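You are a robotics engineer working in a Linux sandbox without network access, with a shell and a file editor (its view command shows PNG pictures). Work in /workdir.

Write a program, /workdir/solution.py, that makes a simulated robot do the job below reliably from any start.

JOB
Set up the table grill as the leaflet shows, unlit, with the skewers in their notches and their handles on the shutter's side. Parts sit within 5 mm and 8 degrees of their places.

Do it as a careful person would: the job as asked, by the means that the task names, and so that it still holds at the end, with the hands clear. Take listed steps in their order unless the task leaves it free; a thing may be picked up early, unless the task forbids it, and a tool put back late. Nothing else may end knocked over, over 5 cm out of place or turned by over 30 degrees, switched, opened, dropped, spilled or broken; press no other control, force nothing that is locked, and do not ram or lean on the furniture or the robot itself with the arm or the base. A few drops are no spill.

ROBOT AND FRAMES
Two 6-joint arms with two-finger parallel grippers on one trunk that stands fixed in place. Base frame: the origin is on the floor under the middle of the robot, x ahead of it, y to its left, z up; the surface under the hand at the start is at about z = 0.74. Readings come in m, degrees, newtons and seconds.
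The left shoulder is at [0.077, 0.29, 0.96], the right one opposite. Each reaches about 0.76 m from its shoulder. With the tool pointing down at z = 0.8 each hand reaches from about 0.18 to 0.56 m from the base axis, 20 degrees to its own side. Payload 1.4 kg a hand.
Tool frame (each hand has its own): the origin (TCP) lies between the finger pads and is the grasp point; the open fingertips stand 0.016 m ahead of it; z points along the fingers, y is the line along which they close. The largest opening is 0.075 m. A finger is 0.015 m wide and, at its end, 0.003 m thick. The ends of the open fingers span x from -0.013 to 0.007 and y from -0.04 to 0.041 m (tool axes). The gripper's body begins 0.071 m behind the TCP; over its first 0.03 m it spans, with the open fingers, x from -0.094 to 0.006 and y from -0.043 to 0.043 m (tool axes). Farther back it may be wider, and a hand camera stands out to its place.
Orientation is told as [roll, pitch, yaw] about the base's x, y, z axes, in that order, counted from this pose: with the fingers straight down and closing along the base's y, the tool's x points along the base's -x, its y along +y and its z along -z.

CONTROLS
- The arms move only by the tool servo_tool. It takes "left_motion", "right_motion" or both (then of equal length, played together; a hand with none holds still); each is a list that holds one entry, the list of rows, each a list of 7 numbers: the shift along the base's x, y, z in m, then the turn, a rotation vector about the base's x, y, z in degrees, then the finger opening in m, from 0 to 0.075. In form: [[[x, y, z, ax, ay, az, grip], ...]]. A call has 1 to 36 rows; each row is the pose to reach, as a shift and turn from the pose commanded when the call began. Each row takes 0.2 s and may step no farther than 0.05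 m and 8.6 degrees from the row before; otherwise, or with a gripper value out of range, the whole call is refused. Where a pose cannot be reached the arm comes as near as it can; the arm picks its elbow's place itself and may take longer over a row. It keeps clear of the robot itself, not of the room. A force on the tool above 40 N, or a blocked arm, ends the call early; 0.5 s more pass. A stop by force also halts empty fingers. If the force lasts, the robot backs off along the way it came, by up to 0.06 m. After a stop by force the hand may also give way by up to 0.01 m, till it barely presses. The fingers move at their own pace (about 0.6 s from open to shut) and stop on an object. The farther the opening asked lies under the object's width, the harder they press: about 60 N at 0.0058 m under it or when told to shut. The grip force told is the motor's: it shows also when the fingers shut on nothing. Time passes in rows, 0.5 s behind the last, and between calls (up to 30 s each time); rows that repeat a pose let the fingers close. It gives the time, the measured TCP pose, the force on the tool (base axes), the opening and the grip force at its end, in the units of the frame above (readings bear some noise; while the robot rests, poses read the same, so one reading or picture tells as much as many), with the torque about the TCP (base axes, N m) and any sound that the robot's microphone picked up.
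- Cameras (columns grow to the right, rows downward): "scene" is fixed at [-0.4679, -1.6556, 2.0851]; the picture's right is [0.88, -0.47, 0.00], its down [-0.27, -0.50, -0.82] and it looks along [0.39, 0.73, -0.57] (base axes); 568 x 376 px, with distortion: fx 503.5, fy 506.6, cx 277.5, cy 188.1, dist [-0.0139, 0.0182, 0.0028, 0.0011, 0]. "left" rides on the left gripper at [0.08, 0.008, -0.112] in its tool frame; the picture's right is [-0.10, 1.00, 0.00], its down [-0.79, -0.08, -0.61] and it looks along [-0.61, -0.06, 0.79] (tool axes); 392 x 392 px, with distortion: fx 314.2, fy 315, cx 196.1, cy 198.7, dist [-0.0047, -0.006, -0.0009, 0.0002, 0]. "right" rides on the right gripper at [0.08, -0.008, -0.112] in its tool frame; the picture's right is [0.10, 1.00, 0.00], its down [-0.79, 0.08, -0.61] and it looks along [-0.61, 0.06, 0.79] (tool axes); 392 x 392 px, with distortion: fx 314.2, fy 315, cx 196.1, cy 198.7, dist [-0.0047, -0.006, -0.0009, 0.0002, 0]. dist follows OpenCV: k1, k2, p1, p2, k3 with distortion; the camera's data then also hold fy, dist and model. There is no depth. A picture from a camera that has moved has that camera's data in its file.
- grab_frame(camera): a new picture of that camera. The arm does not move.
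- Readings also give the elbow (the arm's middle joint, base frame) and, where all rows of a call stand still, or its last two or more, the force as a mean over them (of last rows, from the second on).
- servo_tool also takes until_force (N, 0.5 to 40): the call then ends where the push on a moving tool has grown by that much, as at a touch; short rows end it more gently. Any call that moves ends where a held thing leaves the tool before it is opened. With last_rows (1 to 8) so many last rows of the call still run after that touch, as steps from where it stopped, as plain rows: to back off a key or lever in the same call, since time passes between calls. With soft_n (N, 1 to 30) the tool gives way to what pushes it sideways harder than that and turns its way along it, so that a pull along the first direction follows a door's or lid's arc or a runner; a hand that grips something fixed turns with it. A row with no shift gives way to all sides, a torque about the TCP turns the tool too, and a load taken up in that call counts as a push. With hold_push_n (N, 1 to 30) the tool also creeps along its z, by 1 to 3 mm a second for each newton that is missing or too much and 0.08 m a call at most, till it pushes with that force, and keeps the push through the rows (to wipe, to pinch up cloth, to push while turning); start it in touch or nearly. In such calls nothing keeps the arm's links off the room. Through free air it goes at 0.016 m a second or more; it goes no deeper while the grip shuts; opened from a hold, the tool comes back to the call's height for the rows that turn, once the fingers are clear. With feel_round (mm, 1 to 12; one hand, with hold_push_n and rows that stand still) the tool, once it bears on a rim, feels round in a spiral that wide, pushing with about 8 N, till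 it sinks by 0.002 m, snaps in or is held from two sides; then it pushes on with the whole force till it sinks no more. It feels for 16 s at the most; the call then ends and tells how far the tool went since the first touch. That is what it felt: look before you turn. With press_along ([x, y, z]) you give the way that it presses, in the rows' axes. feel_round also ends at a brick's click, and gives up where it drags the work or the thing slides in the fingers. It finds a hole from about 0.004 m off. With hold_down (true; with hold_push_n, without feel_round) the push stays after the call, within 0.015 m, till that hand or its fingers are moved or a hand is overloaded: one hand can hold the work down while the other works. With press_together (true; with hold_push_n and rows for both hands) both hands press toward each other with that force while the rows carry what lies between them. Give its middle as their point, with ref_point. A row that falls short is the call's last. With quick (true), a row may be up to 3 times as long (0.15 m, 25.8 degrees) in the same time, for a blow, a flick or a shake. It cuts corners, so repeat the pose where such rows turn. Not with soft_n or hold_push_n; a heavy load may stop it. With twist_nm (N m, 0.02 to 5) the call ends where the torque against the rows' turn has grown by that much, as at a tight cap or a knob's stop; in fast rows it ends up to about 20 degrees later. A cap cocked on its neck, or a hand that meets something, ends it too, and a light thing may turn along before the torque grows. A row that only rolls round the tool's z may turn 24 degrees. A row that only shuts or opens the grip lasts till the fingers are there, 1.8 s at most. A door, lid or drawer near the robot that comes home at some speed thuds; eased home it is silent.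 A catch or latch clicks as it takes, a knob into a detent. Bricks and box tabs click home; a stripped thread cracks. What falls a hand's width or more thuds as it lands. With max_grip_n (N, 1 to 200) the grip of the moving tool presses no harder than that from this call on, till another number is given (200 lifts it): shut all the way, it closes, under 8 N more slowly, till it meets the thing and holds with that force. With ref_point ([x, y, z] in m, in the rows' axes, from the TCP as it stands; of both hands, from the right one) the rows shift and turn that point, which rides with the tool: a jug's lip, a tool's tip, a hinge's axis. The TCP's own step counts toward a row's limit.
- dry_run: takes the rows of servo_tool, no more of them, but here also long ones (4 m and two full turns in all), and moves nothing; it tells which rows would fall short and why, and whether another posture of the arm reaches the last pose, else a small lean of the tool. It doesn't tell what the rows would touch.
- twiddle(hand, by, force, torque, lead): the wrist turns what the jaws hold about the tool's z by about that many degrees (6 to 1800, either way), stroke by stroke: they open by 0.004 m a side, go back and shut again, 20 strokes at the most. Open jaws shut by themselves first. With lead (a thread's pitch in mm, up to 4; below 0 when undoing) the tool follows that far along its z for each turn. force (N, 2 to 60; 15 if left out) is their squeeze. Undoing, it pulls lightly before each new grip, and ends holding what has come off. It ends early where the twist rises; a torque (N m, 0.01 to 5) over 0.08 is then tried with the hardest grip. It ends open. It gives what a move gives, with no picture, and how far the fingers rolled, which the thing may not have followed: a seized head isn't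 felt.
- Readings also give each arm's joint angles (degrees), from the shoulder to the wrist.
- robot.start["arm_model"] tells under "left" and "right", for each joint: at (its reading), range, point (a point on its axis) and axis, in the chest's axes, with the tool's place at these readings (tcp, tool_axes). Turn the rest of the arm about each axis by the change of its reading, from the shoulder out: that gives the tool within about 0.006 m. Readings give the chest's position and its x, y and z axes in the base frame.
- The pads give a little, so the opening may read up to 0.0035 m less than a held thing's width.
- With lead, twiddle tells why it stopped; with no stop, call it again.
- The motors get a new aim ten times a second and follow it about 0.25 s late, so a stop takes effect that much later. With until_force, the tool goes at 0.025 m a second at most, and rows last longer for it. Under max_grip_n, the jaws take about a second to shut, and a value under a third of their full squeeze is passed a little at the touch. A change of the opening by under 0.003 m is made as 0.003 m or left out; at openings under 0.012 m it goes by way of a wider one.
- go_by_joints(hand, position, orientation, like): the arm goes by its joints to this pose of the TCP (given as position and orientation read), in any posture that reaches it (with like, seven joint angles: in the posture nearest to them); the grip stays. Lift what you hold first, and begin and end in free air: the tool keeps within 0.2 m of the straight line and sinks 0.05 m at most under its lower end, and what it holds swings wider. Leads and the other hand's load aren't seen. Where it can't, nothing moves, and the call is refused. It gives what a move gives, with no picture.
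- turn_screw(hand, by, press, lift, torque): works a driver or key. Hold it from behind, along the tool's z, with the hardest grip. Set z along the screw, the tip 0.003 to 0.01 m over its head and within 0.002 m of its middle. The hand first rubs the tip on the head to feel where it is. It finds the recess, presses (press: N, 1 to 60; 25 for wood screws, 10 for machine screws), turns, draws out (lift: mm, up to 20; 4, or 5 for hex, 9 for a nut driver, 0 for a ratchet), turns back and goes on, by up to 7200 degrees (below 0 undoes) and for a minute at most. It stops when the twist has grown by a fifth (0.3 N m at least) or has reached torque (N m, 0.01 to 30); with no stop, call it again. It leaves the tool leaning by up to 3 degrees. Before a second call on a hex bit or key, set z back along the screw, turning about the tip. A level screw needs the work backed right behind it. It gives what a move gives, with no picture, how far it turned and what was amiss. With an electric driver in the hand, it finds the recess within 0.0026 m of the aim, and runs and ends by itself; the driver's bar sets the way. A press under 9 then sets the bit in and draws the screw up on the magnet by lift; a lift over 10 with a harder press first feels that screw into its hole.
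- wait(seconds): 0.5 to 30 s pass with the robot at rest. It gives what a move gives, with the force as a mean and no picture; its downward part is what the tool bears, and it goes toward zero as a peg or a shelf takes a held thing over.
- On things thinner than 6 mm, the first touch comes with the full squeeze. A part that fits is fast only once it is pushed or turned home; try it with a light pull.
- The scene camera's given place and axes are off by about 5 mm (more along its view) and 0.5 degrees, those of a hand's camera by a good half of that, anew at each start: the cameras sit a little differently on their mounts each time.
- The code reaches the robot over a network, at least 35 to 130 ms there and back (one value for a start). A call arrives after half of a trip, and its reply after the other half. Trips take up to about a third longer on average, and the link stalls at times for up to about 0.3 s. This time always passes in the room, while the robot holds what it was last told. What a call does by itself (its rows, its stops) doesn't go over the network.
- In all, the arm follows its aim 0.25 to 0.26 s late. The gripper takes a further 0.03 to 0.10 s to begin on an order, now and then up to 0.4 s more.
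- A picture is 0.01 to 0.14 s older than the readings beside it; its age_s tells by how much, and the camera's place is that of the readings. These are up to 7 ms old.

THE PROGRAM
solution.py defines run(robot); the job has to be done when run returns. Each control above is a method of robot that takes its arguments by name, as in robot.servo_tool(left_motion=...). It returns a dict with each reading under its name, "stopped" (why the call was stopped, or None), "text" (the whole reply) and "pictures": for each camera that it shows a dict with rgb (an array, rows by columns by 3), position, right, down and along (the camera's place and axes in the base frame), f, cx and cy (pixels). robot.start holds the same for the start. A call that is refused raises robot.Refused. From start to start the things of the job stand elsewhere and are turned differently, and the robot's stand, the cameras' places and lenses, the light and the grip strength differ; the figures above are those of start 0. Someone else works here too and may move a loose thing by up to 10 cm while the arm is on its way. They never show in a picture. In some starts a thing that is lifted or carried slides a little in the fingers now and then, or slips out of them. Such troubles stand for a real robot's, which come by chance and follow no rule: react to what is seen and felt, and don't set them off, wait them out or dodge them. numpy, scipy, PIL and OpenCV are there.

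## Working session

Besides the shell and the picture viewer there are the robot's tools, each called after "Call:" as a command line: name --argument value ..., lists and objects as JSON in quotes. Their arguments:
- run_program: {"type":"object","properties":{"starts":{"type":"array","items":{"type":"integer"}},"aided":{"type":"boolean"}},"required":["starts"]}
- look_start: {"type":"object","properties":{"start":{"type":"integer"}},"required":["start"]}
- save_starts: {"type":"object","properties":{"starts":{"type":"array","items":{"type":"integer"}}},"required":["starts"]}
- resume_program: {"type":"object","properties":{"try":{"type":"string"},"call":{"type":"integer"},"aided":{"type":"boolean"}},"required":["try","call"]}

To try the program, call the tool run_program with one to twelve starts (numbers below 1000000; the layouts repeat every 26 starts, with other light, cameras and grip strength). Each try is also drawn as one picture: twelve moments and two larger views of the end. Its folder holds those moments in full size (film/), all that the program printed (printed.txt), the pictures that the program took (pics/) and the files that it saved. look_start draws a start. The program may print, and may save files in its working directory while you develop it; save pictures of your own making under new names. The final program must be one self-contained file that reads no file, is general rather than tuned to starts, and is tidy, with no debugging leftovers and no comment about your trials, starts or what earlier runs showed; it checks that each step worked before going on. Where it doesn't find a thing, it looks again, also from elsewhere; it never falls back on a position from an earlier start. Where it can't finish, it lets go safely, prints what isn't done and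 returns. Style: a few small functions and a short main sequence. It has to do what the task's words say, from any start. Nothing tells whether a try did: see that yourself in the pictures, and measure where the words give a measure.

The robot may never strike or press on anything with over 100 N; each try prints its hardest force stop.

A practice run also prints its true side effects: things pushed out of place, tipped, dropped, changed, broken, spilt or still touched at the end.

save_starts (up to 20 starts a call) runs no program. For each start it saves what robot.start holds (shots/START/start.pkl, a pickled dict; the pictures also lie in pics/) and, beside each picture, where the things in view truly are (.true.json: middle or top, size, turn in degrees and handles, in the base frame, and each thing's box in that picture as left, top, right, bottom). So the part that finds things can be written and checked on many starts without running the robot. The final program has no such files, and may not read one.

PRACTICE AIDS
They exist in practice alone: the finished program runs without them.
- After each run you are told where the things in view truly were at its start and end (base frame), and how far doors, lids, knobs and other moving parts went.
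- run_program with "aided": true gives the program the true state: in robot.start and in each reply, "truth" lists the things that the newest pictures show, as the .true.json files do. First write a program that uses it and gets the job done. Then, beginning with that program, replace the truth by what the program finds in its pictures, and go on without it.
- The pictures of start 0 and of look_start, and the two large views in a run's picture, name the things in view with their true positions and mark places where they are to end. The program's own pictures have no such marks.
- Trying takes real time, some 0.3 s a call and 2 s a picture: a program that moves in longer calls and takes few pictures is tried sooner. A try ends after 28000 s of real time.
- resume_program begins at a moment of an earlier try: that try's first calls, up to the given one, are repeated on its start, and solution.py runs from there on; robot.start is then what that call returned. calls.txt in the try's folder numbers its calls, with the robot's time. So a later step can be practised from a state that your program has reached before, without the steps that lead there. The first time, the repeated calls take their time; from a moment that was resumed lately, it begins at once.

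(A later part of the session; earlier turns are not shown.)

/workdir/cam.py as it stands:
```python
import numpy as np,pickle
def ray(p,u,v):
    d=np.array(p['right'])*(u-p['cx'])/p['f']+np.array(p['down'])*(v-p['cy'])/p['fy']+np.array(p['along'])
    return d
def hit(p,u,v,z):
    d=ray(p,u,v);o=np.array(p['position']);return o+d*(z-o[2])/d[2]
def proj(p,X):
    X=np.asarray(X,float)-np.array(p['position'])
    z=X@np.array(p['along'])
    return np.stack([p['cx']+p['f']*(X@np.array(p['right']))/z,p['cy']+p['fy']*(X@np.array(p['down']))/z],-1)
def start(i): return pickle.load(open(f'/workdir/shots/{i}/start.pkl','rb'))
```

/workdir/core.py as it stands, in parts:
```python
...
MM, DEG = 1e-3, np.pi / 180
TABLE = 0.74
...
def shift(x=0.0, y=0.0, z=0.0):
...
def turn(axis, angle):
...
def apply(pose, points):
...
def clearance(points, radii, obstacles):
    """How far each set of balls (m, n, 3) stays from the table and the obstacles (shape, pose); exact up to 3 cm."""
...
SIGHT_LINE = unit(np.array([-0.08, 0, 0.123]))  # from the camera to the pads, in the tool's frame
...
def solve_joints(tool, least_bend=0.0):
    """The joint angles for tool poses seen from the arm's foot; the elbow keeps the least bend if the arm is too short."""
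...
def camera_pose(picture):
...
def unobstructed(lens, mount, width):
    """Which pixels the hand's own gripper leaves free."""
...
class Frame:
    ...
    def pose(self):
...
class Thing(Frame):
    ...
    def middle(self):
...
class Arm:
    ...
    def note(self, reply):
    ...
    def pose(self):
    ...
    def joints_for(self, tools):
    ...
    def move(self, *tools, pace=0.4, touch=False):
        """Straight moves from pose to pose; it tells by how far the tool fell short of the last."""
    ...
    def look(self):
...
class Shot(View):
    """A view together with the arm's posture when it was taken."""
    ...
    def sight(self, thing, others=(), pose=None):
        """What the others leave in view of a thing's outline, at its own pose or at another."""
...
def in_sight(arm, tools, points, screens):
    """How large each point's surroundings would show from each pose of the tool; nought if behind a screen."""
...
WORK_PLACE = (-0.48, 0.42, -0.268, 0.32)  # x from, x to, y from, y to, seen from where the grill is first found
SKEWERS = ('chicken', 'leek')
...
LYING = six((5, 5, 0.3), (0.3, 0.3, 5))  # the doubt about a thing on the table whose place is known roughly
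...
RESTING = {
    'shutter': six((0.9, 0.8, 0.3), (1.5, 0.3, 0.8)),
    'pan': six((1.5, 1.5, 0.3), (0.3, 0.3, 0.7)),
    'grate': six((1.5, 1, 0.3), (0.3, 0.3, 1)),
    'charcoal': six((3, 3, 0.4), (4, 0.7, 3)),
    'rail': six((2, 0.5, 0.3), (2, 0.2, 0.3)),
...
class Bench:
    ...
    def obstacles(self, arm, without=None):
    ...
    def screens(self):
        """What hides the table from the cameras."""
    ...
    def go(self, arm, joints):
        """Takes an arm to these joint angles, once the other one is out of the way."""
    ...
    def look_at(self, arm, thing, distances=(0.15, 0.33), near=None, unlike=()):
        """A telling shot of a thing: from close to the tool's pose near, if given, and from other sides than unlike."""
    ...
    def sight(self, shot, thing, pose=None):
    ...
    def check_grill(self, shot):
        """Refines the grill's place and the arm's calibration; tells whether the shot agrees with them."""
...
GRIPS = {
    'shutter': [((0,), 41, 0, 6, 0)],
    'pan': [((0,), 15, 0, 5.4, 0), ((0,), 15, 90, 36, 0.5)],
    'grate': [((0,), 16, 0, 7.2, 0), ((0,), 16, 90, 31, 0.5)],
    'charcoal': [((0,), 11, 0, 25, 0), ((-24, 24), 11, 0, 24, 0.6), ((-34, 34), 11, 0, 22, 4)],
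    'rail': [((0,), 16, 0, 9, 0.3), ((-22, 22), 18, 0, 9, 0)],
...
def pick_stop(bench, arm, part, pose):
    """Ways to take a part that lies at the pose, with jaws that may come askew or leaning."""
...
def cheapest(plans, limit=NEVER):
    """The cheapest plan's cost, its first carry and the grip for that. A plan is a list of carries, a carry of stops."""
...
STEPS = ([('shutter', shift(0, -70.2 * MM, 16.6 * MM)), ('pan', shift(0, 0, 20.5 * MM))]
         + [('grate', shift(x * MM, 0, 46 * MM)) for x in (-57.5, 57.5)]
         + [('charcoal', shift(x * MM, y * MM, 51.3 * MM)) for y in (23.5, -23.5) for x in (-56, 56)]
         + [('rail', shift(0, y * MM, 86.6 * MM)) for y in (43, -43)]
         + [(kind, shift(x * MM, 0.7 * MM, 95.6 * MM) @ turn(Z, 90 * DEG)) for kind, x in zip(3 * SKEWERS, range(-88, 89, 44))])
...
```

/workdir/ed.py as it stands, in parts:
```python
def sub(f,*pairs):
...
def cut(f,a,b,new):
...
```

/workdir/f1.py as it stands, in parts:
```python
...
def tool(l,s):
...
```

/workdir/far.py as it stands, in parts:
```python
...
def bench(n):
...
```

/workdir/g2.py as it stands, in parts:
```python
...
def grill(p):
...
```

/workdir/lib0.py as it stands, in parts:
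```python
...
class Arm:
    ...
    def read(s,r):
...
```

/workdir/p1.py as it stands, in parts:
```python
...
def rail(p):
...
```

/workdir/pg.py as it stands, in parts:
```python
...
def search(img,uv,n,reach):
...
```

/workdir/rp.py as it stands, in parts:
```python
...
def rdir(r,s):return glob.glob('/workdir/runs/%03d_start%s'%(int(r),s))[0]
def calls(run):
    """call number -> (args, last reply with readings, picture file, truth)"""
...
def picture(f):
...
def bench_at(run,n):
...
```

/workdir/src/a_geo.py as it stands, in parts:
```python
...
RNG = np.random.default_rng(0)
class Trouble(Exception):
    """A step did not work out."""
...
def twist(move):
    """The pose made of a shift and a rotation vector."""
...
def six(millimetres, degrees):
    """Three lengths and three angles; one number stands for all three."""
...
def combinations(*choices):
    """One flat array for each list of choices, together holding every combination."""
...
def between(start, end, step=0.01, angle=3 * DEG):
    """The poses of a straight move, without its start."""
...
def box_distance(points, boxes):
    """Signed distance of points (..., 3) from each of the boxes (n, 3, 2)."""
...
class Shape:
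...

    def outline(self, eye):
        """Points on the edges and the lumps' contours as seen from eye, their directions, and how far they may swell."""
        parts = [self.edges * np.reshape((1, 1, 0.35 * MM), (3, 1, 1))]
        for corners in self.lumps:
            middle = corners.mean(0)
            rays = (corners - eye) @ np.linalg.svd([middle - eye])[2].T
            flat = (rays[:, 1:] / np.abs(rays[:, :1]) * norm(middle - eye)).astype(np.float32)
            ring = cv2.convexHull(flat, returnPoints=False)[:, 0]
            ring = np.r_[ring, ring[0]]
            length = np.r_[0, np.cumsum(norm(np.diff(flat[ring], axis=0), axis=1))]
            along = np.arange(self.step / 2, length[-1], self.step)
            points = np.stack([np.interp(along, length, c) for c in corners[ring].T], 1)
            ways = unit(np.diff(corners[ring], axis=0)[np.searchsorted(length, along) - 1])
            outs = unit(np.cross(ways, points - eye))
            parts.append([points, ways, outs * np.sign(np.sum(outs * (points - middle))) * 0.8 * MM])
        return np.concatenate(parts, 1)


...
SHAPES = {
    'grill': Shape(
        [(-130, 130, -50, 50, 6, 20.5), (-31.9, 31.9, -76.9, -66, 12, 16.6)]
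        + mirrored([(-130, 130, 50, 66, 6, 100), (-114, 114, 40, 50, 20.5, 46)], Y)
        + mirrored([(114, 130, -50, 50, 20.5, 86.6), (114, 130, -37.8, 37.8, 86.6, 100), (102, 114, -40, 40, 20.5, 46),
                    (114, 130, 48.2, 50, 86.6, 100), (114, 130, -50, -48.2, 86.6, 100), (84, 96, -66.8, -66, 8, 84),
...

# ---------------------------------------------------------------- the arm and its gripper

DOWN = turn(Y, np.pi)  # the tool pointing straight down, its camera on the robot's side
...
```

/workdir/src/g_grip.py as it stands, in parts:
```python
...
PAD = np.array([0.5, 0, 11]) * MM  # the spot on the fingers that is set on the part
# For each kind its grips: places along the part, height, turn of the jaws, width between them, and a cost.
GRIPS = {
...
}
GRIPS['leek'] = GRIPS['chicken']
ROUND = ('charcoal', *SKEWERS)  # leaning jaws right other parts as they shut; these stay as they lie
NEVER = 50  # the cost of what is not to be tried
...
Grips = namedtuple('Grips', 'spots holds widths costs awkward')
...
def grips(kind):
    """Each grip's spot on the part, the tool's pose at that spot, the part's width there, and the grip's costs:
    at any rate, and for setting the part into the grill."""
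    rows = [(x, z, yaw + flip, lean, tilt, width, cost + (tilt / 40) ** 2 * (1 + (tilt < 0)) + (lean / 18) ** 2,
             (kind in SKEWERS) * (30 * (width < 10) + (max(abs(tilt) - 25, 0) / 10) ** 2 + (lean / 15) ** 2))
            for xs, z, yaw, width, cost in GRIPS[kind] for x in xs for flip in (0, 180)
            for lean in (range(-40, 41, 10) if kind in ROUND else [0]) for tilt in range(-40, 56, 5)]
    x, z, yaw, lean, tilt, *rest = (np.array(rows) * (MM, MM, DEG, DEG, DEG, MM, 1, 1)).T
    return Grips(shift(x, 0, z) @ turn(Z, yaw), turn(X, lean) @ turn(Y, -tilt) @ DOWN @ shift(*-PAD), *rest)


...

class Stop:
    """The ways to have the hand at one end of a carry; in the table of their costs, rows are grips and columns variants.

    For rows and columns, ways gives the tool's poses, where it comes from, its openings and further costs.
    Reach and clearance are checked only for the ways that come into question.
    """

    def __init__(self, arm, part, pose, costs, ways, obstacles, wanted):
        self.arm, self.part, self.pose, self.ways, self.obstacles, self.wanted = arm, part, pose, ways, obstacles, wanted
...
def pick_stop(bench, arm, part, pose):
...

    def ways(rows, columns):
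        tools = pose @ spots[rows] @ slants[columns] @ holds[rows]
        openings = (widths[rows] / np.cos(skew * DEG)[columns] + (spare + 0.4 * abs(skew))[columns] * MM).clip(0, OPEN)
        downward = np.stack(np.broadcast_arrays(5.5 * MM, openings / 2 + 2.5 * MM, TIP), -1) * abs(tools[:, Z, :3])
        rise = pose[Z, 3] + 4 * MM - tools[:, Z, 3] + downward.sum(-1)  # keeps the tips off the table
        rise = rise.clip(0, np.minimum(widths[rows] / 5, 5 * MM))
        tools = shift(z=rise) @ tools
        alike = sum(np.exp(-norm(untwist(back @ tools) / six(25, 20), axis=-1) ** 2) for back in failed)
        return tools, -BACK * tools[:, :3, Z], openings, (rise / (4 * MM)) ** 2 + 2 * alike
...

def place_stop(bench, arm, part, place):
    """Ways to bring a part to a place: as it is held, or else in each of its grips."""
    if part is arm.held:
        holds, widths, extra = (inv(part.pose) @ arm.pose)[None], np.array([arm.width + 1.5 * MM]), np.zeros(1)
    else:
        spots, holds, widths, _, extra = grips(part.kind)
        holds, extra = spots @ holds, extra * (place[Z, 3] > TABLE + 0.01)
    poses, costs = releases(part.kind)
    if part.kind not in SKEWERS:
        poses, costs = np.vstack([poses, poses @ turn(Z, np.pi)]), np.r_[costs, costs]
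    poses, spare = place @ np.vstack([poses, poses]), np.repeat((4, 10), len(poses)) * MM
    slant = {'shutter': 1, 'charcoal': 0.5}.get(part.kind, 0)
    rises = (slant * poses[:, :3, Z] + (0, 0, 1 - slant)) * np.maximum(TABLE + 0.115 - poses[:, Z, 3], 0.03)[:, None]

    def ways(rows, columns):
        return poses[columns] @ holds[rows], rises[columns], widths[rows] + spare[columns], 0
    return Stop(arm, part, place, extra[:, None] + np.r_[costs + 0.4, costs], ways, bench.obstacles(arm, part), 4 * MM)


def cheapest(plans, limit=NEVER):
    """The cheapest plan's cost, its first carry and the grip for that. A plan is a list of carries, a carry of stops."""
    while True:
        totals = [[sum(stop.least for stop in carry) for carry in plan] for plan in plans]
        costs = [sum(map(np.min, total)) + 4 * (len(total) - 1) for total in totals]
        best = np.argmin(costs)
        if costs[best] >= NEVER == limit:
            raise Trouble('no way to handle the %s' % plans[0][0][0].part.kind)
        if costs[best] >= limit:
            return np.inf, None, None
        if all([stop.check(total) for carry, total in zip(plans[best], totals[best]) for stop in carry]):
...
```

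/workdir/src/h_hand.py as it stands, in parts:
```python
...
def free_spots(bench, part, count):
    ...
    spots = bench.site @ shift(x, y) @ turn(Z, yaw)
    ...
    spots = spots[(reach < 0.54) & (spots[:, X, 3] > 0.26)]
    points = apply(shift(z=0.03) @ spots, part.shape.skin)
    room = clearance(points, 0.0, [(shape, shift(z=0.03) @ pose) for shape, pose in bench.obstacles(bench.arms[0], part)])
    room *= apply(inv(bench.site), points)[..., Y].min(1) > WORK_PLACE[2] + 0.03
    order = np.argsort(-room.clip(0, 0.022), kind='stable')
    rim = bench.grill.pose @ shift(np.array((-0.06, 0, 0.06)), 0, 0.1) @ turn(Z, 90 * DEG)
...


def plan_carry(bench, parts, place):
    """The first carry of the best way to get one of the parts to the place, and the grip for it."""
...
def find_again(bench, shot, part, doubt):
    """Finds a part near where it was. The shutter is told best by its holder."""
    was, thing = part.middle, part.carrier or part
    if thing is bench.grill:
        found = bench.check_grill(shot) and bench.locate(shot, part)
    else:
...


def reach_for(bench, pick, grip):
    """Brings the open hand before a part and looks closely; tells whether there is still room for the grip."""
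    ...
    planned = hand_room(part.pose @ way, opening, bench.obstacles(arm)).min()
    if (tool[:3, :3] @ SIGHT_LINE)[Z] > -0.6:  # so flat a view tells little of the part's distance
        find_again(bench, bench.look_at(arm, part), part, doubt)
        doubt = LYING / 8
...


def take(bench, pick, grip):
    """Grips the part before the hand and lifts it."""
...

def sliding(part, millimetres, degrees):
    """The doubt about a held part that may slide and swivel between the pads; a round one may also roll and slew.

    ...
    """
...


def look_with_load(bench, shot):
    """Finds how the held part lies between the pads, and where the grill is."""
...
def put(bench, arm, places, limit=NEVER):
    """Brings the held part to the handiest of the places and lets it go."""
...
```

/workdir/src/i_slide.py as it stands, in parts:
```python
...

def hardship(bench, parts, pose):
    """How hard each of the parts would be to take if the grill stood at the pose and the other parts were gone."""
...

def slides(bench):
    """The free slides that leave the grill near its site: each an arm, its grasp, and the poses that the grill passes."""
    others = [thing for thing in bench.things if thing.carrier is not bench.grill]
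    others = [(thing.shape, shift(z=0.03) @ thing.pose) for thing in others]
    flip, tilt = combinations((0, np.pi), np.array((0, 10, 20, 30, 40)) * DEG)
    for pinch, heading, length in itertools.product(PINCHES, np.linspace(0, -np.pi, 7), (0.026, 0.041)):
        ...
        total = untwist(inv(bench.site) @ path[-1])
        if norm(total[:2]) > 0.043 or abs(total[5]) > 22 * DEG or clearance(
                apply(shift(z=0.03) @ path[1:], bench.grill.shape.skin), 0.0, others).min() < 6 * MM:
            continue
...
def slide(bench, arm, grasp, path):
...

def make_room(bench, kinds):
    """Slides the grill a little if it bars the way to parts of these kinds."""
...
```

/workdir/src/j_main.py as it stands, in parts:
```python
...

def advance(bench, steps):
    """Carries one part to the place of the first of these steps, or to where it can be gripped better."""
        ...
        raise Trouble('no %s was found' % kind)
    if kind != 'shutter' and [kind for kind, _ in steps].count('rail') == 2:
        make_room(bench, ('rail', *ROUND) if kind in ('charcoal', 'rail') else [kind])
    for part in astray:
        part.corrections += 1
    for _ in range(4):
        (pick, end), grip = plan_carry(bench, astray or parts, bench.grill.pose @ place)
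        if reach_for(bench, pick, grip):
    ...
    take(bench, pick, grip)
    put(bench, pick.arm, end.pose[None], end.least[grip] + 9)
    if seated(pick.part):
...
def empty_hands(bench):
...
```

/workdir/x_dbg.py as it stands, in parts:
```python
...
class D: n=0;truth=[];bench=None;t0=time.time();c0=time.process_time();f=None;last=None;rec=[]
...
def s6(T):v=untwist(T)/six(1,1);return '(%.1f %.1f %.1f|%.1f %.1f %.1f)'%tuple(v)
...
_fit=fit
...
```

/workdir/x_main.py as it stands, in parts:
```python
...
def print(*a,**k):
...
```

View /workdir/view/a.png

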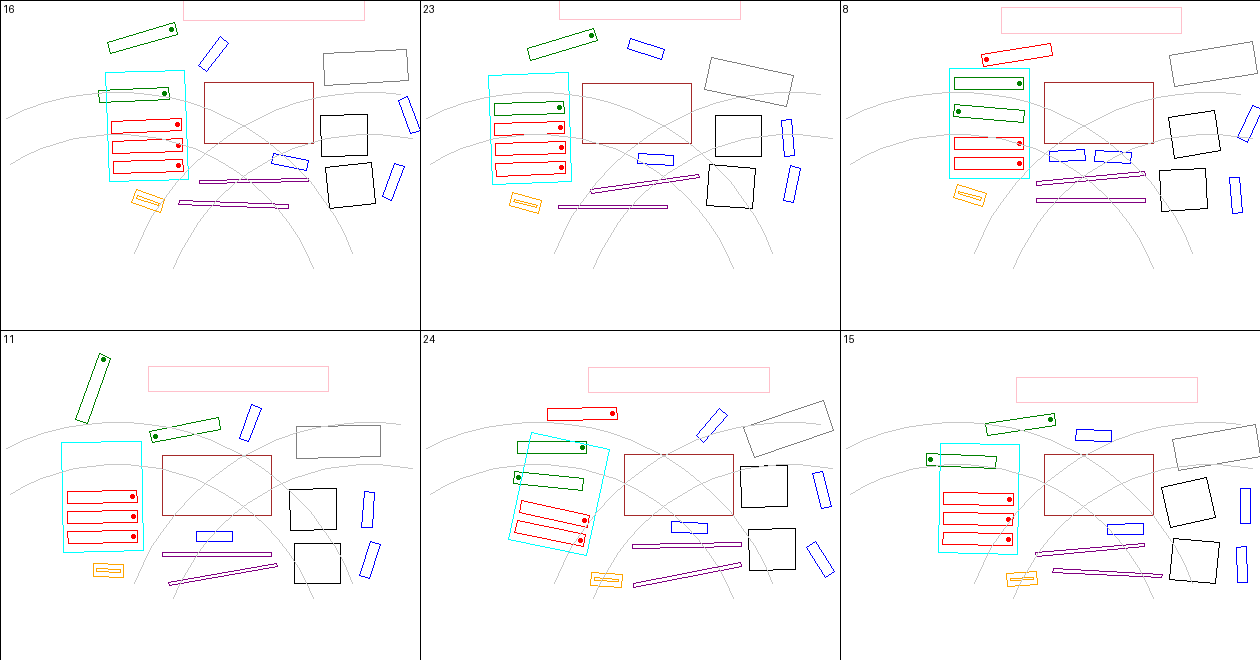

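```bash
cd /workdir; cat far.py | head -30; PYTHONPATH=. python - <<'E'
from ed import *
sub('h_hand.py',
'''    """Finds a part near where it was. The shutter is told best by its holder."""
    was, thing = part.middle, part.carrier or part
    if thing is bench.grill:
''','''    """Finds a part near where it was, unless the shot cannot show it. The shutter is told best by its holder."""
    was, thing = part.middle, part.carrier or part
    if len(bench.sight(shot, part).points) < 20:
        found = bench.check_grill(shot)
    elif thing is bench.grill:
''',
'''    if (tool[:3, :3] @ SIGHT_LINE)[Z] > -0.6:  # so flat a view tells little of the part's distance
''','''    if in_sight(arm, part.pose @ way[-1:], part.middle[None], [(bench.grill.shape.cores, bench.grill.pose)]) < 1.1:
''')
sub('g_grip.py','np.r_[costs + 0.4, costs]','np.r_[costs + (2 if part.kind in SKEWERS else 0.4), costs]')
E
python build.py
```

```text
# the cheapest pick of every part, with all loose parts but the fixed ones taken away
import sys
exec(open('/workdir/t16.py').read().split("if __name__")[0])
def bench(n):
    global R
    os.chdir('/workdir');R=Fake(n);BELIEF.__init__();T,leaf=layout(n);b=Bench(Spy(R));os.chdir('/tmp/fake')
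    for k,p in T:
        t=Thing(k,p,LYING)
        if k=='grill':b.grill=t
        else:b.things.append(t)
    b.site=b.grill.pose;b.things.append(Thing('leaflet',b.grill.pose@shift(*leaf)@turn(X,-30*DEG),LYING))
    return b
ORDER=['shutter','pan','grate','charcoal','rail','chicken','leek']
if __name__=='__main__':
  for n in range(26):
    b=bench(n);all_=b.things;out=[]
    for part in all_:
        if part.kind not in ORDER:continue
        b.things=[t for t in all_ if t is part or t.kind not in ORDER or (ORDER.index(t.kind)>ORDER.index(part.kind) and part.kind!='chicken')]
        try:c=cheapest([[(pick_stop(b,a,part,part.pose),)] for a in b.arms])[0]
        except Trouble:c=np.inf
        if c>6:
            m=part.middle;a=min(b.arms,key=lambda a:norm(m-a.foot.base[:3,3]));d=(m-a.foot.base[:3,3])[:2]
            out.append('%s %.1f r%.3f a%d'%(part.kind,c,norm(d),(np.arctan2(part.pose[Y,X],part.pose[X,X])-np.arctan2(d[1],d[0]))/DEG%180))
    print(n,'%.2f'%b.grill.pose[0,3],' | '.join(out),flush=True)
```

```bash
cd /workdir; cat > far6.py <<'E'
import sys
exec(open('/workdir/far.py').read().split("if __name__=='__main__':\n  for n in range")[0])
def log(*a):pass
n,kind=int(sys.argv[1]),sys.argv[2]
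b=bench(n);part=max((t for t in b.things if t.kind==kind),key=lambda t:t.middle[0])
b.things=[t for t in b.things if t.kind not in GRIPS]
def cost(x,y,a):
    p=shift(x,y,TABLE)@turn(Z,a*DEG)
    if clearance(apply(shift(z=.03)@p,part.shape.skin*(1,1,.3))[None],0.,[(s,shift(z=.03)@q) for s,q in b.obstacles(b.arms[0])])[0]<0:return '  .'
    c=cheapest([[(pick_stop(b,a,part,p),)] for a in b.arms if a.sign*(y-b.grill.pose[1,3])>0],20)[0]
    return '%3.0f'%c if c<20 else '  #'
ys=eval(sys.argv[4]);print('y   ',*['%12.2f'%y for y in ys])
for x in eval(sys.argv[3]):print('%.2f'%x,*['|'+''.join(cost(x,y,a) for a in eval(sys.argv[5])) for y in ys],flush=True)
E
export OMP_NUM_THREADS=1; (time python far6.py 16 leek "(.77,.75,.73,.71,.69)" "(.25,.32,.39,.46)" "(45,90,135,0)" > /tmp/a.txt) 2>&1 | grep real & python far6.py 23 charcoal "(.76,.73,.70)" "(-.04,-.10,-.16,.18,.24)" "(45,90,135,0)" > /tmp/b.txt; wait; cat /tmp/a.txt /tmp/b.txt
```

```text
real	0m4.661s
y            0.25         0.32         0.39         0.46
0.77 |  .  #  8  . |  .  # 12  . |  .  .  #  7 |  .  .  .  .
0.75 |  .  #  .  . |  .  #  7  . |  .  . 19  3 |  .  .  .  .
0.73 |  . 15  .  . |  . 14  .  . |  .  . 12  3 |  .  .  .  .
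0.71 |  .  .  .  . |  .  .  .  . |  .  . 11  2 |  .  .  .  .
0.69 |  .  .  .  . |  .  .  .  . |  .  . 10  2 |  .  .  .  .
y           -0.04        -0.10        -0.16         0.18         0.24
0.76 |  #  #  #  # | 10  #  # 10 |  7  #  #  4 |  #  #  #  # |  #  #  7  3
0.73 |  #  #  #  # |  4  #  #  5 |  3  # 11  2 |  #  #  #  # | 16  #  .  .
0.70 |  .  #  .  . |  3 10 18  4 |  2  7  6  2 |  .  7  #  . |  .  .  .  .
```

```bash
cd /workdir; wc -l replay.py rp.py rpl.py; cat rp.py; cat replay.py | head -40; ls runs/023_start83/ runs/023_start83/pics | head -30 | tr '\n' ' '
```

```text
  45 replay.py
  24 rp.py
  43 rpl.py
 112 total
# helpers to look at a run's recorded shots offline
import pickle,json,glob,sys,re,os
exec(open('/workdir/core.py').read())
_cwd=os.getcwd();os.makedirs('/tmp/fake',exist_ok=True);os.chdir('/tmp/fake')
exec(open('/workdir/x_dbg.py').read())
from cam import start
from sheet import sheet
class Dummy:
    def __init__(s):os.chdir('/workdir');s.start=start(0);os.chdir('/tmp/fake')
def rdir(r,s):return glob.glob('/workdir/runs/%03d_start%s'%(int(r),s))[0]
def calls(run):
    """call number -> (args, last reply with readings, picture file, truth)"""
    rec=pickle.load(open(run+'/rec.pkl','rb'));pics=sorted(glob.glob(run+'/pics/*.json'),key=lambda f:int(f.split('/')[-1].split('_')[0]))[3:];p=0;out={};last=None
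    for n,(a,r) in enumerate(rec,1):
        f=None
        if 'camera' in a:f=pics[p];p+=1
        else:last=r
        out[n]=(a,last,f,r.get('truth'))
    return out
def picture(f):
    j=json.load(open(f));j['rgb']=np.array(Image.open(f[:-4]+'png').convert('RGB'));return j
def bench_at(run,n):
    n=max(k for k in (int(f.split('/')[-1][:-4]) for f in glob.glob(run+'/ck/*.pkl')) if k<=n)
    BELIEF.__init__();return restore(pickle.load(open(run+'/ck/%d.pkl'%n,'rb')),Dummy())
# replays a run offline and saves every locate() call as a test case
import sys,os,pickle,glob,json,re
import numpy as np
from PIL import Image
sys.path.insert(0,'/workdir')
from cam import start
RUN=glob.glob('/workdir/runs/%03d_start%s'%(int(sys.argv[1]),sys.argv[2]))[0]
ST=start(int(sys.argv[2]))
os.makedirs('/tmp/rp%s'%sys.argv[2],exist_ok=True);os.chdir('/tmp/rp%s'%sys.argv[2])
exec(open(RUN+'/solution.py').read())
overlay=lambda *a:0
checkpoint=lambda *a:0
class Replay:
    class Refused(Exception):pass
    def __init__(s):
        s.start=ST;s.rec=pickle.load(open(RUN+'/rec.pkl','rb'));s.pics=sorted(glob.glob(RUN+'/pics/*_[lr]*.json'))[2:]
        s.calls=[l.split()[-1] for l in open(RUN+'/calls.txt') if re.match(r'\s*\d+\D',l)];s.n=0
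    def step(s,name):
        if s.n>=len(s.calls) or s.calls[s.n]!=name:raise SystemExit
        s.n+=1
    def servo_tool(s,**k):
        s.step('servo_tool');a,s.last=s.rec.pop(0);return s.last
    def wait(s,**k):s.step('wait');return s.last
    def grab_frame(s,camera):
        s.step('grab_frame');s.f=s.pics.pop(0);j=json.load(open(s.f));j['rgb']=np.array(Image.open(s.f[:-4]+'png').convert('RGB'));j['file']=s.f
        return dict(s.last,pictures={camera:j})
CASES=[];_loc=Shot.locate
LOG={}
for l in open(RUN+'/log.txt'):
    m=re.match(r'\[(\d+)\]\s+loc \w (\w+) .*vs truth \[(.*)\]',l)
    if m:LOG[int(m[1]),m[2]]=np.array(m[3].split(),float)*MM
def loc(shot,thing,others=(),least=.5,leeways=(),**k):
    stage=[f.name for f in traceback.extract_stack() if f.name in('take','look_with_load','inspect','find_things','find_grill')]
    pose,_,spread=BELIEF.expect(lambda v:inv(shot.eye_for(v))@thing.pose_for(v),six(.3,.1));back=inv(shot.eye)
    c=dict(n=D.n,start=sys.argv[2],kind=thing.kind,stage=stage[-1] if stage else '',file=shot.picture.get('file'),free=np.packbits(shot.free),pose=pose,spread=spread,
       blockers=[(o.kind,back@o.pose) for o in others if o is not thing],eye=shot.eye,base=thing.base,carrier=type(thing.carrier).__name__,grill=D.bench.grill and back@D.bench.grill.pose,tool=back@shot.arm.pose)
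    r=_loc(shot,thing,others,least,leeways,**k)
    c['after']=inv(shot.eye)@thing.pose;c['T']=LOG.get((D.n,thing.kind))
    if c['T'] is not None:c['true']=apply(inv(shot.eye),(thing.middle-c['T'])[None])[0]
    if c['file']:CASES.append(c)
runs/023_start83/: calls.txt ck film film.png log.txt ov pics printed.txt rec.pkl solution.py  runs/023_start83/pics: 000_left.json 000_left.png 000_right.json 000_right.png 000_scene.json 000_scene.png 004_left.json 004_left.png 006_left.json 006_left.png 009_left.json 009_left.png 013_left.json 013_left.png 016_left.json 016_left.png 018_left.json 
```

```bash
cd /workdir; cat > ro1.py <<'E'
exec(open('/workdir/rp.py').read())
overlay=lambda *a:0
def log(*a):pass
def shot_at(b,C,n):
    a,last,f,tr=C[n];p=picture(f);arm=next(x for x in b.arms if x.side==a['camera']);arm.note(last)
    arm.joints=solve_joints(inv(arm.foot.base)@camera_pose(p)@inv(arm.camera.base));D.truth=tr or []
    return Shot(arm,p,unobstructed(p,inv(arm.pose)@arm.camera.pose,arm.width))
def rolled(shape,angle):return shift(z=10.5*MM)@turn(X,angle)@shift(z=-10.5*MM)
if __name__=='__main__':
  for r,s in [a.split(':') for a in sys.argv[1:]]:
    run=rdir(r,s);C=calls(run);T=open(run+'/log.txt').read()
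    for seg in T.split('CHECKPOINT')[:-1]:
        m=re.search(r'\[(\d+)\]\s+inspected (chicken|leek) .*tilt (\d+)',seg)
        if not m:continue
        ns=[int(x) for x in re.findall(r'\[(\d+)\]\s+inspect ',seg)][-2:]
        b=bench_at(run,int(m[1]));part=[t for t in b.things if t.kind==m[2] and t.carrier is b.grill]
        place=[p for k,p in STEPS[10:]][len([t for t in b.things if t.kind in SKEWERS and t.carrier is b.grill])-1]
        part=min(part,key=lambda t:norm(t.base[:3,3]-place[:3,3]));S={a:[] for a in(0,45,-45,90)}
        for n in ns:
            sh=shot_at(b,C,n);b.check_grill(sh)
            for a in S:S[a].append(b.sight(sh,part,b.grill.pose@place@rolled(part.shape,a*DEG)))
        print(r,s,m[1],m[2],'tilt',m[3],['%.2f'%_fit(S[a],np.diag(RESTING['leek']**2))[2] for a in S],flush=True)
E
export OMP_NUM_THREADS=1; python ro1.py 23:81 23:79 23:87 > /tmp/a.txt 2>&1 & python ro1.py 23:83 23:91 22:69 > /tmp/b.txt 2>&1; wait; cat /tmp/a.txt /tmp/b.txt
```

```text
23 81 376 chicken tilt 0 ['0.83', '0.69', '0.68', '0.72']
23 81 402 leek tilt 0 ['0.86', '0.66', '0.64', '0.65']
23 81 429 chicken tilt 48 ['0.66', '0.82', '0.70', '0.65']
23 81 482 leek tilt 0 ['0.84', '0.64', '0.68', '0.63']
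23 79 355 chicken tilt 0 ['0.82', '0.71', '0.73', '0.72']
23 79 384 leek tilt 0 ['0.86', '0.61', '0.64', '0.59']
23 79 435 chicken tilt 0 ['0.84', '0.77', '0.71', '0.68']
23 79 463 leek tilt 0 ['0.91', '0.64', '0.69', '0.66']
23 87 378 chicken tilt 0 ['0.83', '0.61', '0.68', '0.68']
23 87 403 leek tilt 0 ['0.87', '0.58', '0.64', '0.64']
23 87 430 chicken tilt 0 ['0.82', '0.62', '0.67', '0.69']
23 87 491 leek tilt 0 ['0.87', '0.63', '0.65', '0.63']
23 83 538 chicken tilt 0 ['0.82', '0.59', '0.67', '0.69']
23 83 563 leek tilt 0 ['0.84', '0.59', '0.62', '0.57']
23 83 588 chicken tilt 0 ['0.80', '0.64', '0.69', '0.65']
23 83 636 leek tilt 0 ['0.84', '0.63', '0.63', '0.52']
23 91 631 chicken tilt 0 ['0.81', '0.67', '0.70', '0.75']
23 91 659 leek tilt 0 ['0.86', '0.64', '0.62', '0.63']
23 91 686 chicken tilt 0 ['0.87', '0.70', '0.72', '0.64']
23 91 750 leek tilt 0 ['0.82', '0.60', '0.61', '0.55']
22 69 395 chicken tilt 0 ['0.76', '0.72', '0.68', '0.71']
22 69 418 leek tilt 0 ['0.85', '0.56', '0.66', '0.68']
22 69 443 chicken tilt 0 ['0.82', '0.66', '0.76', '0.74']
22 69 466 leek tilt 0 ['0.82', '0.61', '0.59', '0.59']
```

```bash
cd /workdir; cat > st5.py <<'E'
import glob,re,sys,numpy as np,pickle
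W={}
for f in sorted(glob.glob('runs/0[12]*/log.txt')):
    if int(f[5:8])<17:continue
    T=open(f).read()
    for seg in T.split('CHECKPOINT'):
        m=re.search(r'PLACED (\w+)',seg)
        if not m or 'grip 0.0' not in seg:continue
        post=seg.split('grip 0.0',1)[1]
        F=[np.fromstring(x,sep=' ')[2] for x in re.findall(r' F \[(.*?)\]',post)]
        W.setdefault(m[1],[]).append((F[0],F[1],F[-1]))
for k,v in W.items():v=np.array(v);print(k,len(v),'lift %.2f hover %.2f empty rise %.2f'%tuple(np.median(v,0)),'weight %.2f +- %.2f'%(np.median(v[:,2]-v[:,0]),np.std(v[:,2]-v[:,0])/len(v)**.5))
E
python st5.py; grep -h "loc . rail" runs/023_start79/log.txt | cut -c1-130 | tail -22
```

```text
shutter 32 lift -2.15 hover -0.15 empty rise -1.30 weight 1.00 +- 0.21
pan 30 lift -2.60 hover -0.30 empty rise -1.25 weight 1.55 +- 0.18
grate 60 lift -5.05 hover -3.40 empty rise -0.70 weight 4.35 +- 0.11
charcoal 103 lift -1.60 hover 0.20 empty rise -1.10 weight 0.50 +- 0.10
rail 29 lift -5.20 hover -3.40 empty rise -1.00 weight 4.40 +- 0.16
chicken 47 lift -1.50 hover 0.10 empty rise -0.90 weight 0.70 +- 0.16
leek 29 lift -1.60 hover 0.40 empty rise -1.10 weight 0.60 +- 0.14
[119]   loc r rail 0.77*/0.78 172 moved (-2.3 -1.0 0.9|-0.1 0.2 1.1) vs truth [-1.4 -1.9  0. ] tilt 0
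[119]   loc r rail 0.87*/0.88 194 moved (-0.3 -0.2 -0.1|0.1 0.0 1.0) vs truth [-1.  -0.5 -0. ] tilt 0
[164]   loc l rail 0.86*/0.86 145 moved (-2.0 1.3 0.8|0.3 0.2 0.1) vs truth [-1.6  0.4  0. ] tilt 0
[225]   loc l rail 0.85*/0.87 86 moved (-0.6 1.5 -0.2|-0.0 -0.1 -0.4) vs truth [-2.1 -0.6 -0.1] tilt 0
[225]   loc l rail 0.73*/0.72 82 moved (0.8 1.0 -0.1|-0.1 -0.0 0.1) vs truth [-0.8 -0.3  0. ] tilt 0
[280]   loc l rail 0.90*/0.89 388 moved (1.1 -1.4 0.8|0.0 -0.1 0.0) vs truth [-0.8 -1.5  0.1] tilt 0
[283]   loc l rail 0.88*/0.88 322 moved (0.3 1.2 0.3|-0.1 -0.1 -0.0) vs truth [-0.5 -0.9  0.2] tilt 0
[283]   loc l rail 0.86*/0.85 234 moved (-0.8 -0.0 0.1|-0.4 0.1 0.2) vs truth [-0.3 -0.3  0.1] tilt 0
[285]   loc l rail 0.83*/0.87 316 moved (0.3 -1.0 0.2|-0.4 0.2 -0.4) vs truth [-0.6 -1.3  0.1] tilt 0
[291]   loc l rail 0.90*/0.91 156 moved (-0.0 -0.1 -1.1|-1.6 0.3 0.0) vs truth [0.1 0.7 0.1] tilt 11
[294]   loc l rail 0.83*/0.83/0.82 155 moved (0.1 -0.3 0.2|-0.2 -0.0 0.0) vs truth [0.7 1.4 2.3] tilt 15
[299]   loc l rail 0.88*/0.88 157 moved (-0.2 0.0 -0.2|-0.0 0.1 -0.0) vs truth [-0.9  0.6  1. ] tilt 6
[307]   loc l rail 0.90*/0.89 324 moved (-0.8 0.8 -0.0|0.2 0.0 -0.1) vs truth [ 0.2 -1.1  0.1] tilt 0
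[309]   loc l rail 0.77/0.85* 323 moved (0.6 1.1 0.0|1.8 -0.2 0.0) vs truth [-0.6 -1.5  0.2] tilt 0
[315]   loc l rail 0.75*/0.73/0.73 148 moved (-0.7 0.2 0.1|0.9 0.3 -0.1) vs truth [-0.7 -0.4  1. ] tilt 5
[318]   loc l rail 0.79*/0.79/0.78 147 moved (0.1 0.1 0.2|0.3 -0.2 0.0) vs truth [-0.3 -0.3  1.7] tilt 15
[324]   loc l rail 0.75*/0.77/0.77 147 moved (0.1 -0.0 0.1|0.1 -0.0 0.0) vs truth [-1.6  0.8  1.3] tilt 2
```

```bash
cd /workdir; cp -r src /tmp/src_023; PYTHONPATH=. python - <<'E'
from ed import *
sub('a_geo.py',
'''    def outline(self, eye):
''','''    def rolled(self, angle):
        """The shape's pose when it is turned about the line through its middle."""
        return shift(z=self.middle[Z]) @ turn(X, angle) @ shift(z=-self.middle[Z])

    def lowest(self, pose):
        return apply(pose, self.skin)[..., Z].min(-1)

    def outline(self, eye):
''',
'''# ---------------------------------------------------------------- the arm and its gripper
''','''def elbow_room(shape, poses, obstacles):
    """How far a shape at each of the poses stays from the obstacles, leaving the table aside."""
    up = shift(z=0.03)
    return clearance(apply(up @ poses, shape.skin), 0.0, [(other, up @ pose) for other, pose in obstacles])


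# ---------------------------------------------------------------- the arm and its gripper
''')
cut('g_grip.py','# For each kind its grips',"GRIPS['leek']",'''# For each kind its grips: places along the part, height, roll and turn of the jaws, width between them, and a cost.
# The dearest are those for a part that has fallen over or is far away, and for a rail that serves as a rake.
GRIPS = {
    'shutter': [((0,), 41, 0, 0, 6, 0), ((0,), 36, 0, 90, 56, 4)],
    'pan': [((0,), 15, 0, 0, 5.4, 0), ((0,), 15, 0, 90, 36, 0.5)],
    'grate': [((0,), 16, 0, 0, 7.2, 0), ((0,), 16, 0, 90, 31, 0.5)],
    'charcoal': [((0,), 11, 0, 0, 25, 0), ((-24, 24), 11, 0, 0, 24, 0.6), ((-34, 34), 11, 0, 0, 22, 4)],
    'rail': [((0,), 16, 0, 0, 9, 0.3), ((-22, 22), 18, 0, 0, 9, 0), ((-66, 66), 12, 0, 0, 9, 6), ((-110, 110), 12, 0, 0, 9, 9)],
    'chicken': [((0,), 11.5, 0, 0, 28, 0), ((-23, 25), 11.5, 0, 0, 28, 0.7), ((0,), 10.5, -90, 0, 22, 3),
                ((-92, -78), 10.5, 0, 0, 9, 6)],
}
''')
cut('g_grip.py',"    rows = [(x, z, yaw + flip","class Stop:",'''    rows = [(x, z, roll, yaw + flip, lean, tilt, width, cost + (tilt / 40) ** 2 * (1 + (tilt < 0)) + (lean / 18) ** 2,
             (kind in SKEWERS) * (30 * (width < 25) + (max(abs(tilt) - 25, 0) / 10) ** 2 + (lean / 15) ** 2))
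            for xs, z, roll, yaw, width, cost in GRIPS[kind] for x in xs for flip in (0, 180)
            for lean in (range(-40, 41, 10) if kind in ROUND else [0]) for tilt in range(-40, 56, 5)]
    x, z, roll, yaw, lean, tilt, *rest = (np.array(rows) * (MM, MM, DEG, DEG, DEG, DEG, MM, 1, 1)).T
    return Grips(shift(x, 0, z) @ turn(X, roll) @ turn(Z, yaw), turn(X, lean) @ turn(Y, -tilt) @ DOWN @ shift(*-PAD), *rest)


@lru_cache(maxsize=None)
def releases(kind, in_grill):
    """Poses in which a part may be let go, seen from its place, and their costs."""
    if kind == 'shutter':
        lean, depth = np.array([(6, 14), (9, 12), (12, 9), (15, 7), (18, 5)]).T
        poses = shift(0, 4.7 * MM, (28.4 - depth) * MM) @ turn(X, lean * DEG) @ shift(y=-3 * MM)
        return poses, (lean / 12) ** 2
    if kind == 'rail' and in_grill:
        lean, depth = combinations(np.arange(-12, 25, 4), (7, 10))
        depth = np.minimum(depth, 70 / (abs(lean) + 1)) * MM
        poses = shift(z=13.4 * MM - depth / 2) @ turn(X, lean * DEG) @ shift(z=-depth / 2)
        return poses, (lean / 8) ** 2 + 0.7 * (depth < 8 * MM)
    most, ease = (32, 16) if kind in SKEWERS else (12, 9 if kind == 'charcoal' else 5)
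    lean, drop = combinations(np.linspace(-most, most, 7 + 4 * (kind in SKEWERS)), np.array((1, 4, 8, 13, 20)) - 2 * (kind == 'charcoal'))
    shape = SHAPES[kind]
    poses = shift(y=-shape.middle[Z] * lean * DEG * (kind == 'charcoal')) @ shape.rolled(lean * DEG)  # it rolls back as it settles
    sunk = 0 if kind in SKEWERS and in_grill else -shape.lowest(poses)
    return shift(z=drop * MM + sunk) @ poses, (lean / ease) ** 2 + (drop / 6) ** 2


''')
sub('g_grip.py',"""        rise = pose[Z, 3] + 4 * MM - tools[:, Z, 3] + downward.sum(-1)  # keeps the tips off the table
        rise = rise.clip(0, np.minimum(widths[rows] / 5, 5 * MM))
""","""        rise = (floor - tools[:, Z, 3] + downward.sum(-1)).clip(0, np.minimum(widths[rows] / 5, 5 * MM + widths[rows] / 50))
""","""
    def ways(rows, columns):
        tools = pose @ spots[rows]""","""    floor = part.shape.lowest(pose) + min(4 * MM, abs(pose[Z, :3]) @ part.shape.size / 5)  # how low the tips may go

    def ways(rows, columns):
        tools = pose @ spots[rows]""")
cut('g_grip.py','def place_stop(','def cheapest(','''def load_stop(bench, arm, part, place, poses, approaches, spares, costs):
    """Ways to bring a part to one of the poses: as it is held, or else in each of its grips."""
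    if part is arm.held:
        holds, widths, extra = (inv(part.pose) @ arm.pose)[None], np.array([arm.width + 1.5 * MM]), np.zeros(1)
    else:
        spots, holds, widths, _, extra = grips(part.kind)
        holds, extra = spots @ holds, extra * (place[Z, 3] > TABLE + 0.01)

    def ways(rows, columns):
        return poses[columns] @ holds[rows], approaches[columns], widths[rows] + spares[columns], 0
    return Stop(arm, part, place, extra[:, None] + costs, ways, bench.obstacles(arm, part), 4 * MM)


def place_stop(bench, arm, part, place):
    """Ways to let a part go at a place."""
    poses, costs = releases(part.kind, place[Z, 3] > TABLE + 0.01)
    if part.kind not in SKEWERS:
        poses, costs = np.vstack([poses, poses @ turn(Z, np.pi)]), np.r_[costs, costs]
    poses, spares = place @ np.vstack([poses, poses]), np.repeat((4, 10), len(poses)) * MM
    slant = {'shutter': 1, 'charcoal': 0.5}.get(part.kind, 0)
    rises = (slant * poses[:, :3, Z] + (0, 0, 1 - slant)) * np.maximum(TABLE + 0.115 - poses[:, Z, 3], 0.03)[:, None]
    return load_stop(bench, arm, part, place, poses, rises, spares, np.r_[costs + (2 if part.kind in SKEWERS else 0.4), costs])


''')
sub('h_hand.py','''    points = apply(shift(z=0.03) @ spots, part.shape.skin)
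    room = clearance(points, 0.0, [(shape, shift(z=0.03) @ pose) for shape, pose in bench.obstacles(bench.arms[0], part)])
    room *= apply(inv(bench.site), points)[..., Y].min(1) > WORK_PLACE[2] + 0.03
''','''    room = elbow_room(part.shape, spots, bench.obstacles(bench.arms[0], part))
    room *= apply(inv(bench.site) @ spots, part.shape.foot)[..., Y].min(1) > WORK_PLACE[2] + 0.03
''','''def sliding(part,''','''def pick_up(bench, plan):
    """Takes a part as planned, and plans again if a close look calls for it; returns the carry's stops and its grip."""
    for _ in range(4):
        (pick, end), grip = plan()
        if reach_for(bench, pick, grip):
            take(bench, pick, grip)
            return pick, end, grip
    raise Trouble('no room to grip the %s' % pick.part.kind)


def sliding(part,''')
sub('i_slide.py','''    others = [thing for thing in bench.things if thing.carrier is not bench.grill]
    others = [(thing.shape, shift(z=0.03) @ thing.pose) for thing in others]
''','''    others = [(thing.shape, thing.pose) for thing in bench.things if thing.carrier is not bench.grill]
''','''abs(total[5]) > 22 * DEG or clearance(
                apply(shift(z=0.03) @ path[1:], bench.grill.shape.skin), 0.0, others).min() < 6 * MM:''','''abs(total[5]) > 22 * DEG or elbow_room(bench.grill.shape, path[1:], others).min() < 6 * MM:''')
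cut('i_slide.py','def hardship(','def slides(','''def hardship(bench, part, pose=None, grill=None, limit=35):
    """How hard a part would be to take if the other parts were gone, and if it or the grill stood at another pose."""
    trial = copy(bench)
    trial.things = [thing for thing in bench.things if thing.kind not in GRIPS]
    trial.grill = bench.grill if grill is None else SimpleNamespace(pose=grill)
    picks = [pick_stop(trial, arm, part, part.pose if pose is None else pose) for arm in bench.arms]
    return np.clip(cheapest([[(pick,)] for pick in picks], limit)[0], 3, limit)


''')
cut('i_slide.py','def make_room(',None,'''def make_room(bench, parts):
    """Slides the grill a little if it bars the way to some of the parts."""
    def total(parts, grill):
        return sum(max(hardship(bench, part, grill=grill), 5) for part in parts)
    grill = bench.grill.pose
    parts = [part for part in parts if box_distance(apply(inv(grill), part.middle[None]), bench.grill.shape.bounds[None]) < 0.13]
    barred = [part for part in parts if hardship(bench, part) > total([part], shift(x=9)) + 6]
    log('barred', len(barred))
    for choice in sorted(slides(bench), key=lambda choice: total(barred, choice[2][-1]))[:3] if barred else ():
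        log('  after', s6(inv(grill) @ choice[2][-1]), total(parts, choice[2][-1]), total(parts, grill))
        if total(parts, choice[2][-1]) < total(parts, grill) - 5:
            return slide(bench, *choice)


# ---------------------------------------------------------------- raking in what lies out of reach

RAKE_TIP = shift(-0.13)  # a rail's pose, seen from the lower edge of its far end
RUN_UP = 22 * MM


def apart(shape, poses, goal):
    """How far a part's ends are from where they are at the goal."""
    ends = np.outer((-0.35, 0.35), shape.size * (1, 0, 0))
    return norm(apply(poses, ends) - apply(goal, ends), axis=-1).mean(-1)


def easy_pose(bench, part):
    """The nearest pose to which a part can slide and in which it is easy to take."""
    moves = RNG.normal(size=(1500, 6)) * six((100, 100, 0), (0, 0, 45))
    poses = shift(*moves[:, :3].T) @ part.pose @ turn(Z, moves[:, 5])
    obstacles = bench.obstacles(bench.arms[0], part)
    for pose in poses[np.argsort(apart(part.shape, poses, part.pose))]:
        if elbow_room(part.shape, between(part.pose, pose, 0.02, 15 * DEG), obstacles).min() > 3 * MM and hardship(
                bench, part, pose, limit=6) < 6:
            return pose
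    raise Trouble('the %s cannot be raked anywhere' % part.kind)


def pushes(bench, part, goal):
    """The pushes that bring a part nearest to the goal: where each ends, its way from the start, and the part's pose then."""
    (low, high), side = part.shape.bounds[X], part.shape.size[Y] / 2
    spots = [(low, 0, 0), (high, 0, np.pi)] + [(x, sign * side, -sign * np.pi / 2) for sign in (-1, 1)
                                               for x in np.array((-0.6, -0.3, -0.12, 0, 0.12, 0.3, 0.6)) * high]
    spot, slant, length = combinations(range(len(spots)), (-0.4, 0, 0.4), (0.015, 0.03, 0.05))
    x, y, heading = np.array(spots)[spot].T + np.outer((0, 0, 1), slant)
    ways, lever = np.c_[np.cos(heading), np.sin(heading), 0 * x], x * np.sin(heading) - y * np.cos(heading)
    travel = length / (1 + (lever / SWIRL) ** 2)
    poses = part.pose @ twist(np.c_[ways * travel[:, None], 0 * x, 0 * x, travel * lever / SWIRL ** 2])
    costs = apart(part.shape, poses, goal) / (10 * MM) + abs(slant) + NEVER * (
        elbow_room(part.shape, poses, bench.obstacles(bench.arms[0], part)) < 0)
    best = np.argsort(costs)[:12]
    ends = apply(part.pose, np.c_[x, y, 0 * x + 5 * MM] + ways * length[:, None])
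    return ends[best], (ways @ part.pose[:3, :3].T * (length + RUN_UP)[:, None])[best], poses[best], costs[best] - costs.min()


def rake_stop(bench, arm, rail, push):
    """Ways to make one of the pushes with the tip of a rail."""
    ends, strokes, _, costs = push
    which, swing, slope, flip = combinations(range(len(ends)), np.arange(-60, 61, 15), np.arange(35, 76, 8), (0, np.pi))
    heading = np.arctan2(*(ends[which] - arm.foot.base[:3, 3])[:, 1::-1].T) + swing * DEG
    poses = shift(*ends[which].T) @ turn(Z, heading) @ turn(Y, slope * DEG) @ RAKE_TIP @ turn(Z, flip)
    obstacles = [(shape, pose) for shape, pose in bench.obstacles(arm, rail) if shape.size[Z] > 0.05 or shape is SHAPES['platter']]
    room = np.min([elbow_room(rail.shape, shift(*-share * strokes[which].T) @ poses, obstacles) for share in (0, 0.5, 1)], 0)
    costs = costs[which] + ((slope - 55) / 20) ** 2 + NEVER * (room < 6 * MM)
    return load_stop(bench, arm, rail, poses[0], poses, -strokes[which], 0 * costs, costs)


def rake(bench, part):
    """Draws a part to where it can be taken, with the tip of a rail."""
    def plan():
        picks = [pick_stop(bench, arm, rail, rail.pose) for rail in bench.things for arm in bench.arms
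                 if rail.kind == 'rail' and not rail.carrier]
        return cheapest([[(pick, rake_stop(bench, pick.arm, pick.part, push))] for pick in picks])[1:]
    goal = easy_pose(bench, part)
    push = pushes(bench, part, goal)
    pick, end, grip = pick_up(bench, plan)
    log('RAKE', part.kind, s6(part.pose), 'goal', s6(goal), pick.arm.side, pick.least[grip], end.least[grip], s6(inv(pick.part.pose) @ pick.arm.pose))
    for _ in range(12):
        stroke(bench, pick.arm, part, goal)
        if hardship(bench, part) < 8:
            break
        goal = easy_pose(bench, part)
    empty_hands(bench)


def stroke(bench, arm, part, goal):
    """One push with the rake, and a look at where the part has got to."""
    def plan():
        _, (stop,), _ = cheapest([[(rake_stop(bench, arm, arm.held, push),)]])
        tool, back, _ = stop.best(0)
        return shift(*back) @ tool, tool, stop.costs[0].argmin() * len(push[0]) // stop.costs.size
    push, over = pushes(bench, part, goal), shift(z=0.04)
    bench.go(arm, arm.joints_for(over @ plan()[0]))
    look_with_load(bench, arm.look())
    start, end, which = plan()
    bench.go(arm, arm.joints_for(over @ start))
    arm.move(start)
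    arm.move(end, pace=0.15)
    arm.move(over @ shift(*0.2 * (start - end)[:3, 3]) @ end)
    part.put(push[2][which], LYING)
    log('  pushed', (end - start)[:3, 3] * 1000, 'to', s6(part.pose))
    shot = bench.look_at(arm, part, (0.2, 0.35))
    bench.check_grill(shot)
    found = [pose for _, pose, _ in detect([shot], bench.site, [part.kind] * 4, bench.screens())]
    part.put(min(found, key=lambda pose: apart(part.shape, pose, part.pose)), LYING)
    find_again(bench, shot, part, LYING / 8)
''')
sub('i_slide.py',"RUN_UP = 22 * MM\n","RUN_UP = 22 * MM\nSWIRL = 22 * MM  # how far from its middle a push turns a part as much as it shifts it\n")
cut('j_main.py',"    if kind != 'shutter' and [kind","    put(bench, pick.arm, end.pose",'''    if kind != 'shutter' and [kind for kind, _ in steps].count('rail') == 2:
        bring_within_reach(bench, ('rail', *ROUND) if kind in ('charcoal', 'rail') else [kind])
    for part in astray:
        part.corrections += 1
    pick, end, grip = pick_up(bench, lambda: plan_carry(bench, astray or parts, bench.grill.pose @ place))
''')
sub('j_main.py','def advance(','''def bring_within_reach(bench, kinds):
    parts = [thing for thing in bench.things if thing.kind in kinds and not thing.carrier]
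    make_room(bench, parts)
    for part in parts:
        if part.kind in ROUND and hardship(bench, part) > 13:
            rake(bench, part)


def advance(''')
E
python build.py; cat > rk1.py <<'E'
import sys
exec(open('/workdir/far.py').read().split("if __name__=='__main__':\n  for n in range")[0])
def log(*a):
    if a[0] in('RAKE','  pushed','barred'):print('  ',*a,flush=True)
def detect(shots,site,wanted,screens):return [(0,D.part.pose,1)]
_rake=rake
def rake(b,p):D.part=p;_rake(b,p)
for n in map(int,sys.argv[1:]):
    out=[];b=bench(n);b.things=[t for t in b.things if t.kind not in('pan','grate','shutter')];t=time.time()
    try:bring_within_reach(b,('rail',*ROUND))
    except Trouble as e:print(e)
    print(n,out,time.time()-t)
E
export OMP_NUM_THREADS=1; timeout 550 python rk1.py 23 > /tmp/a.txt 2>&1 & timeout 550 python rk1.py 16 8 > /tmp/b.txt 2>&1; wait; cat /tmp/a.txt /tmp/b.txt
```

```text
   barred 0
no way to handle the rail
23 [] 108.4478280544281
   barred 1
no way to handle the rail
16 [] 51.935044288635254
   barred 0
the chicken cannot be raked anywhere
8 [] 34.900619983673096
```

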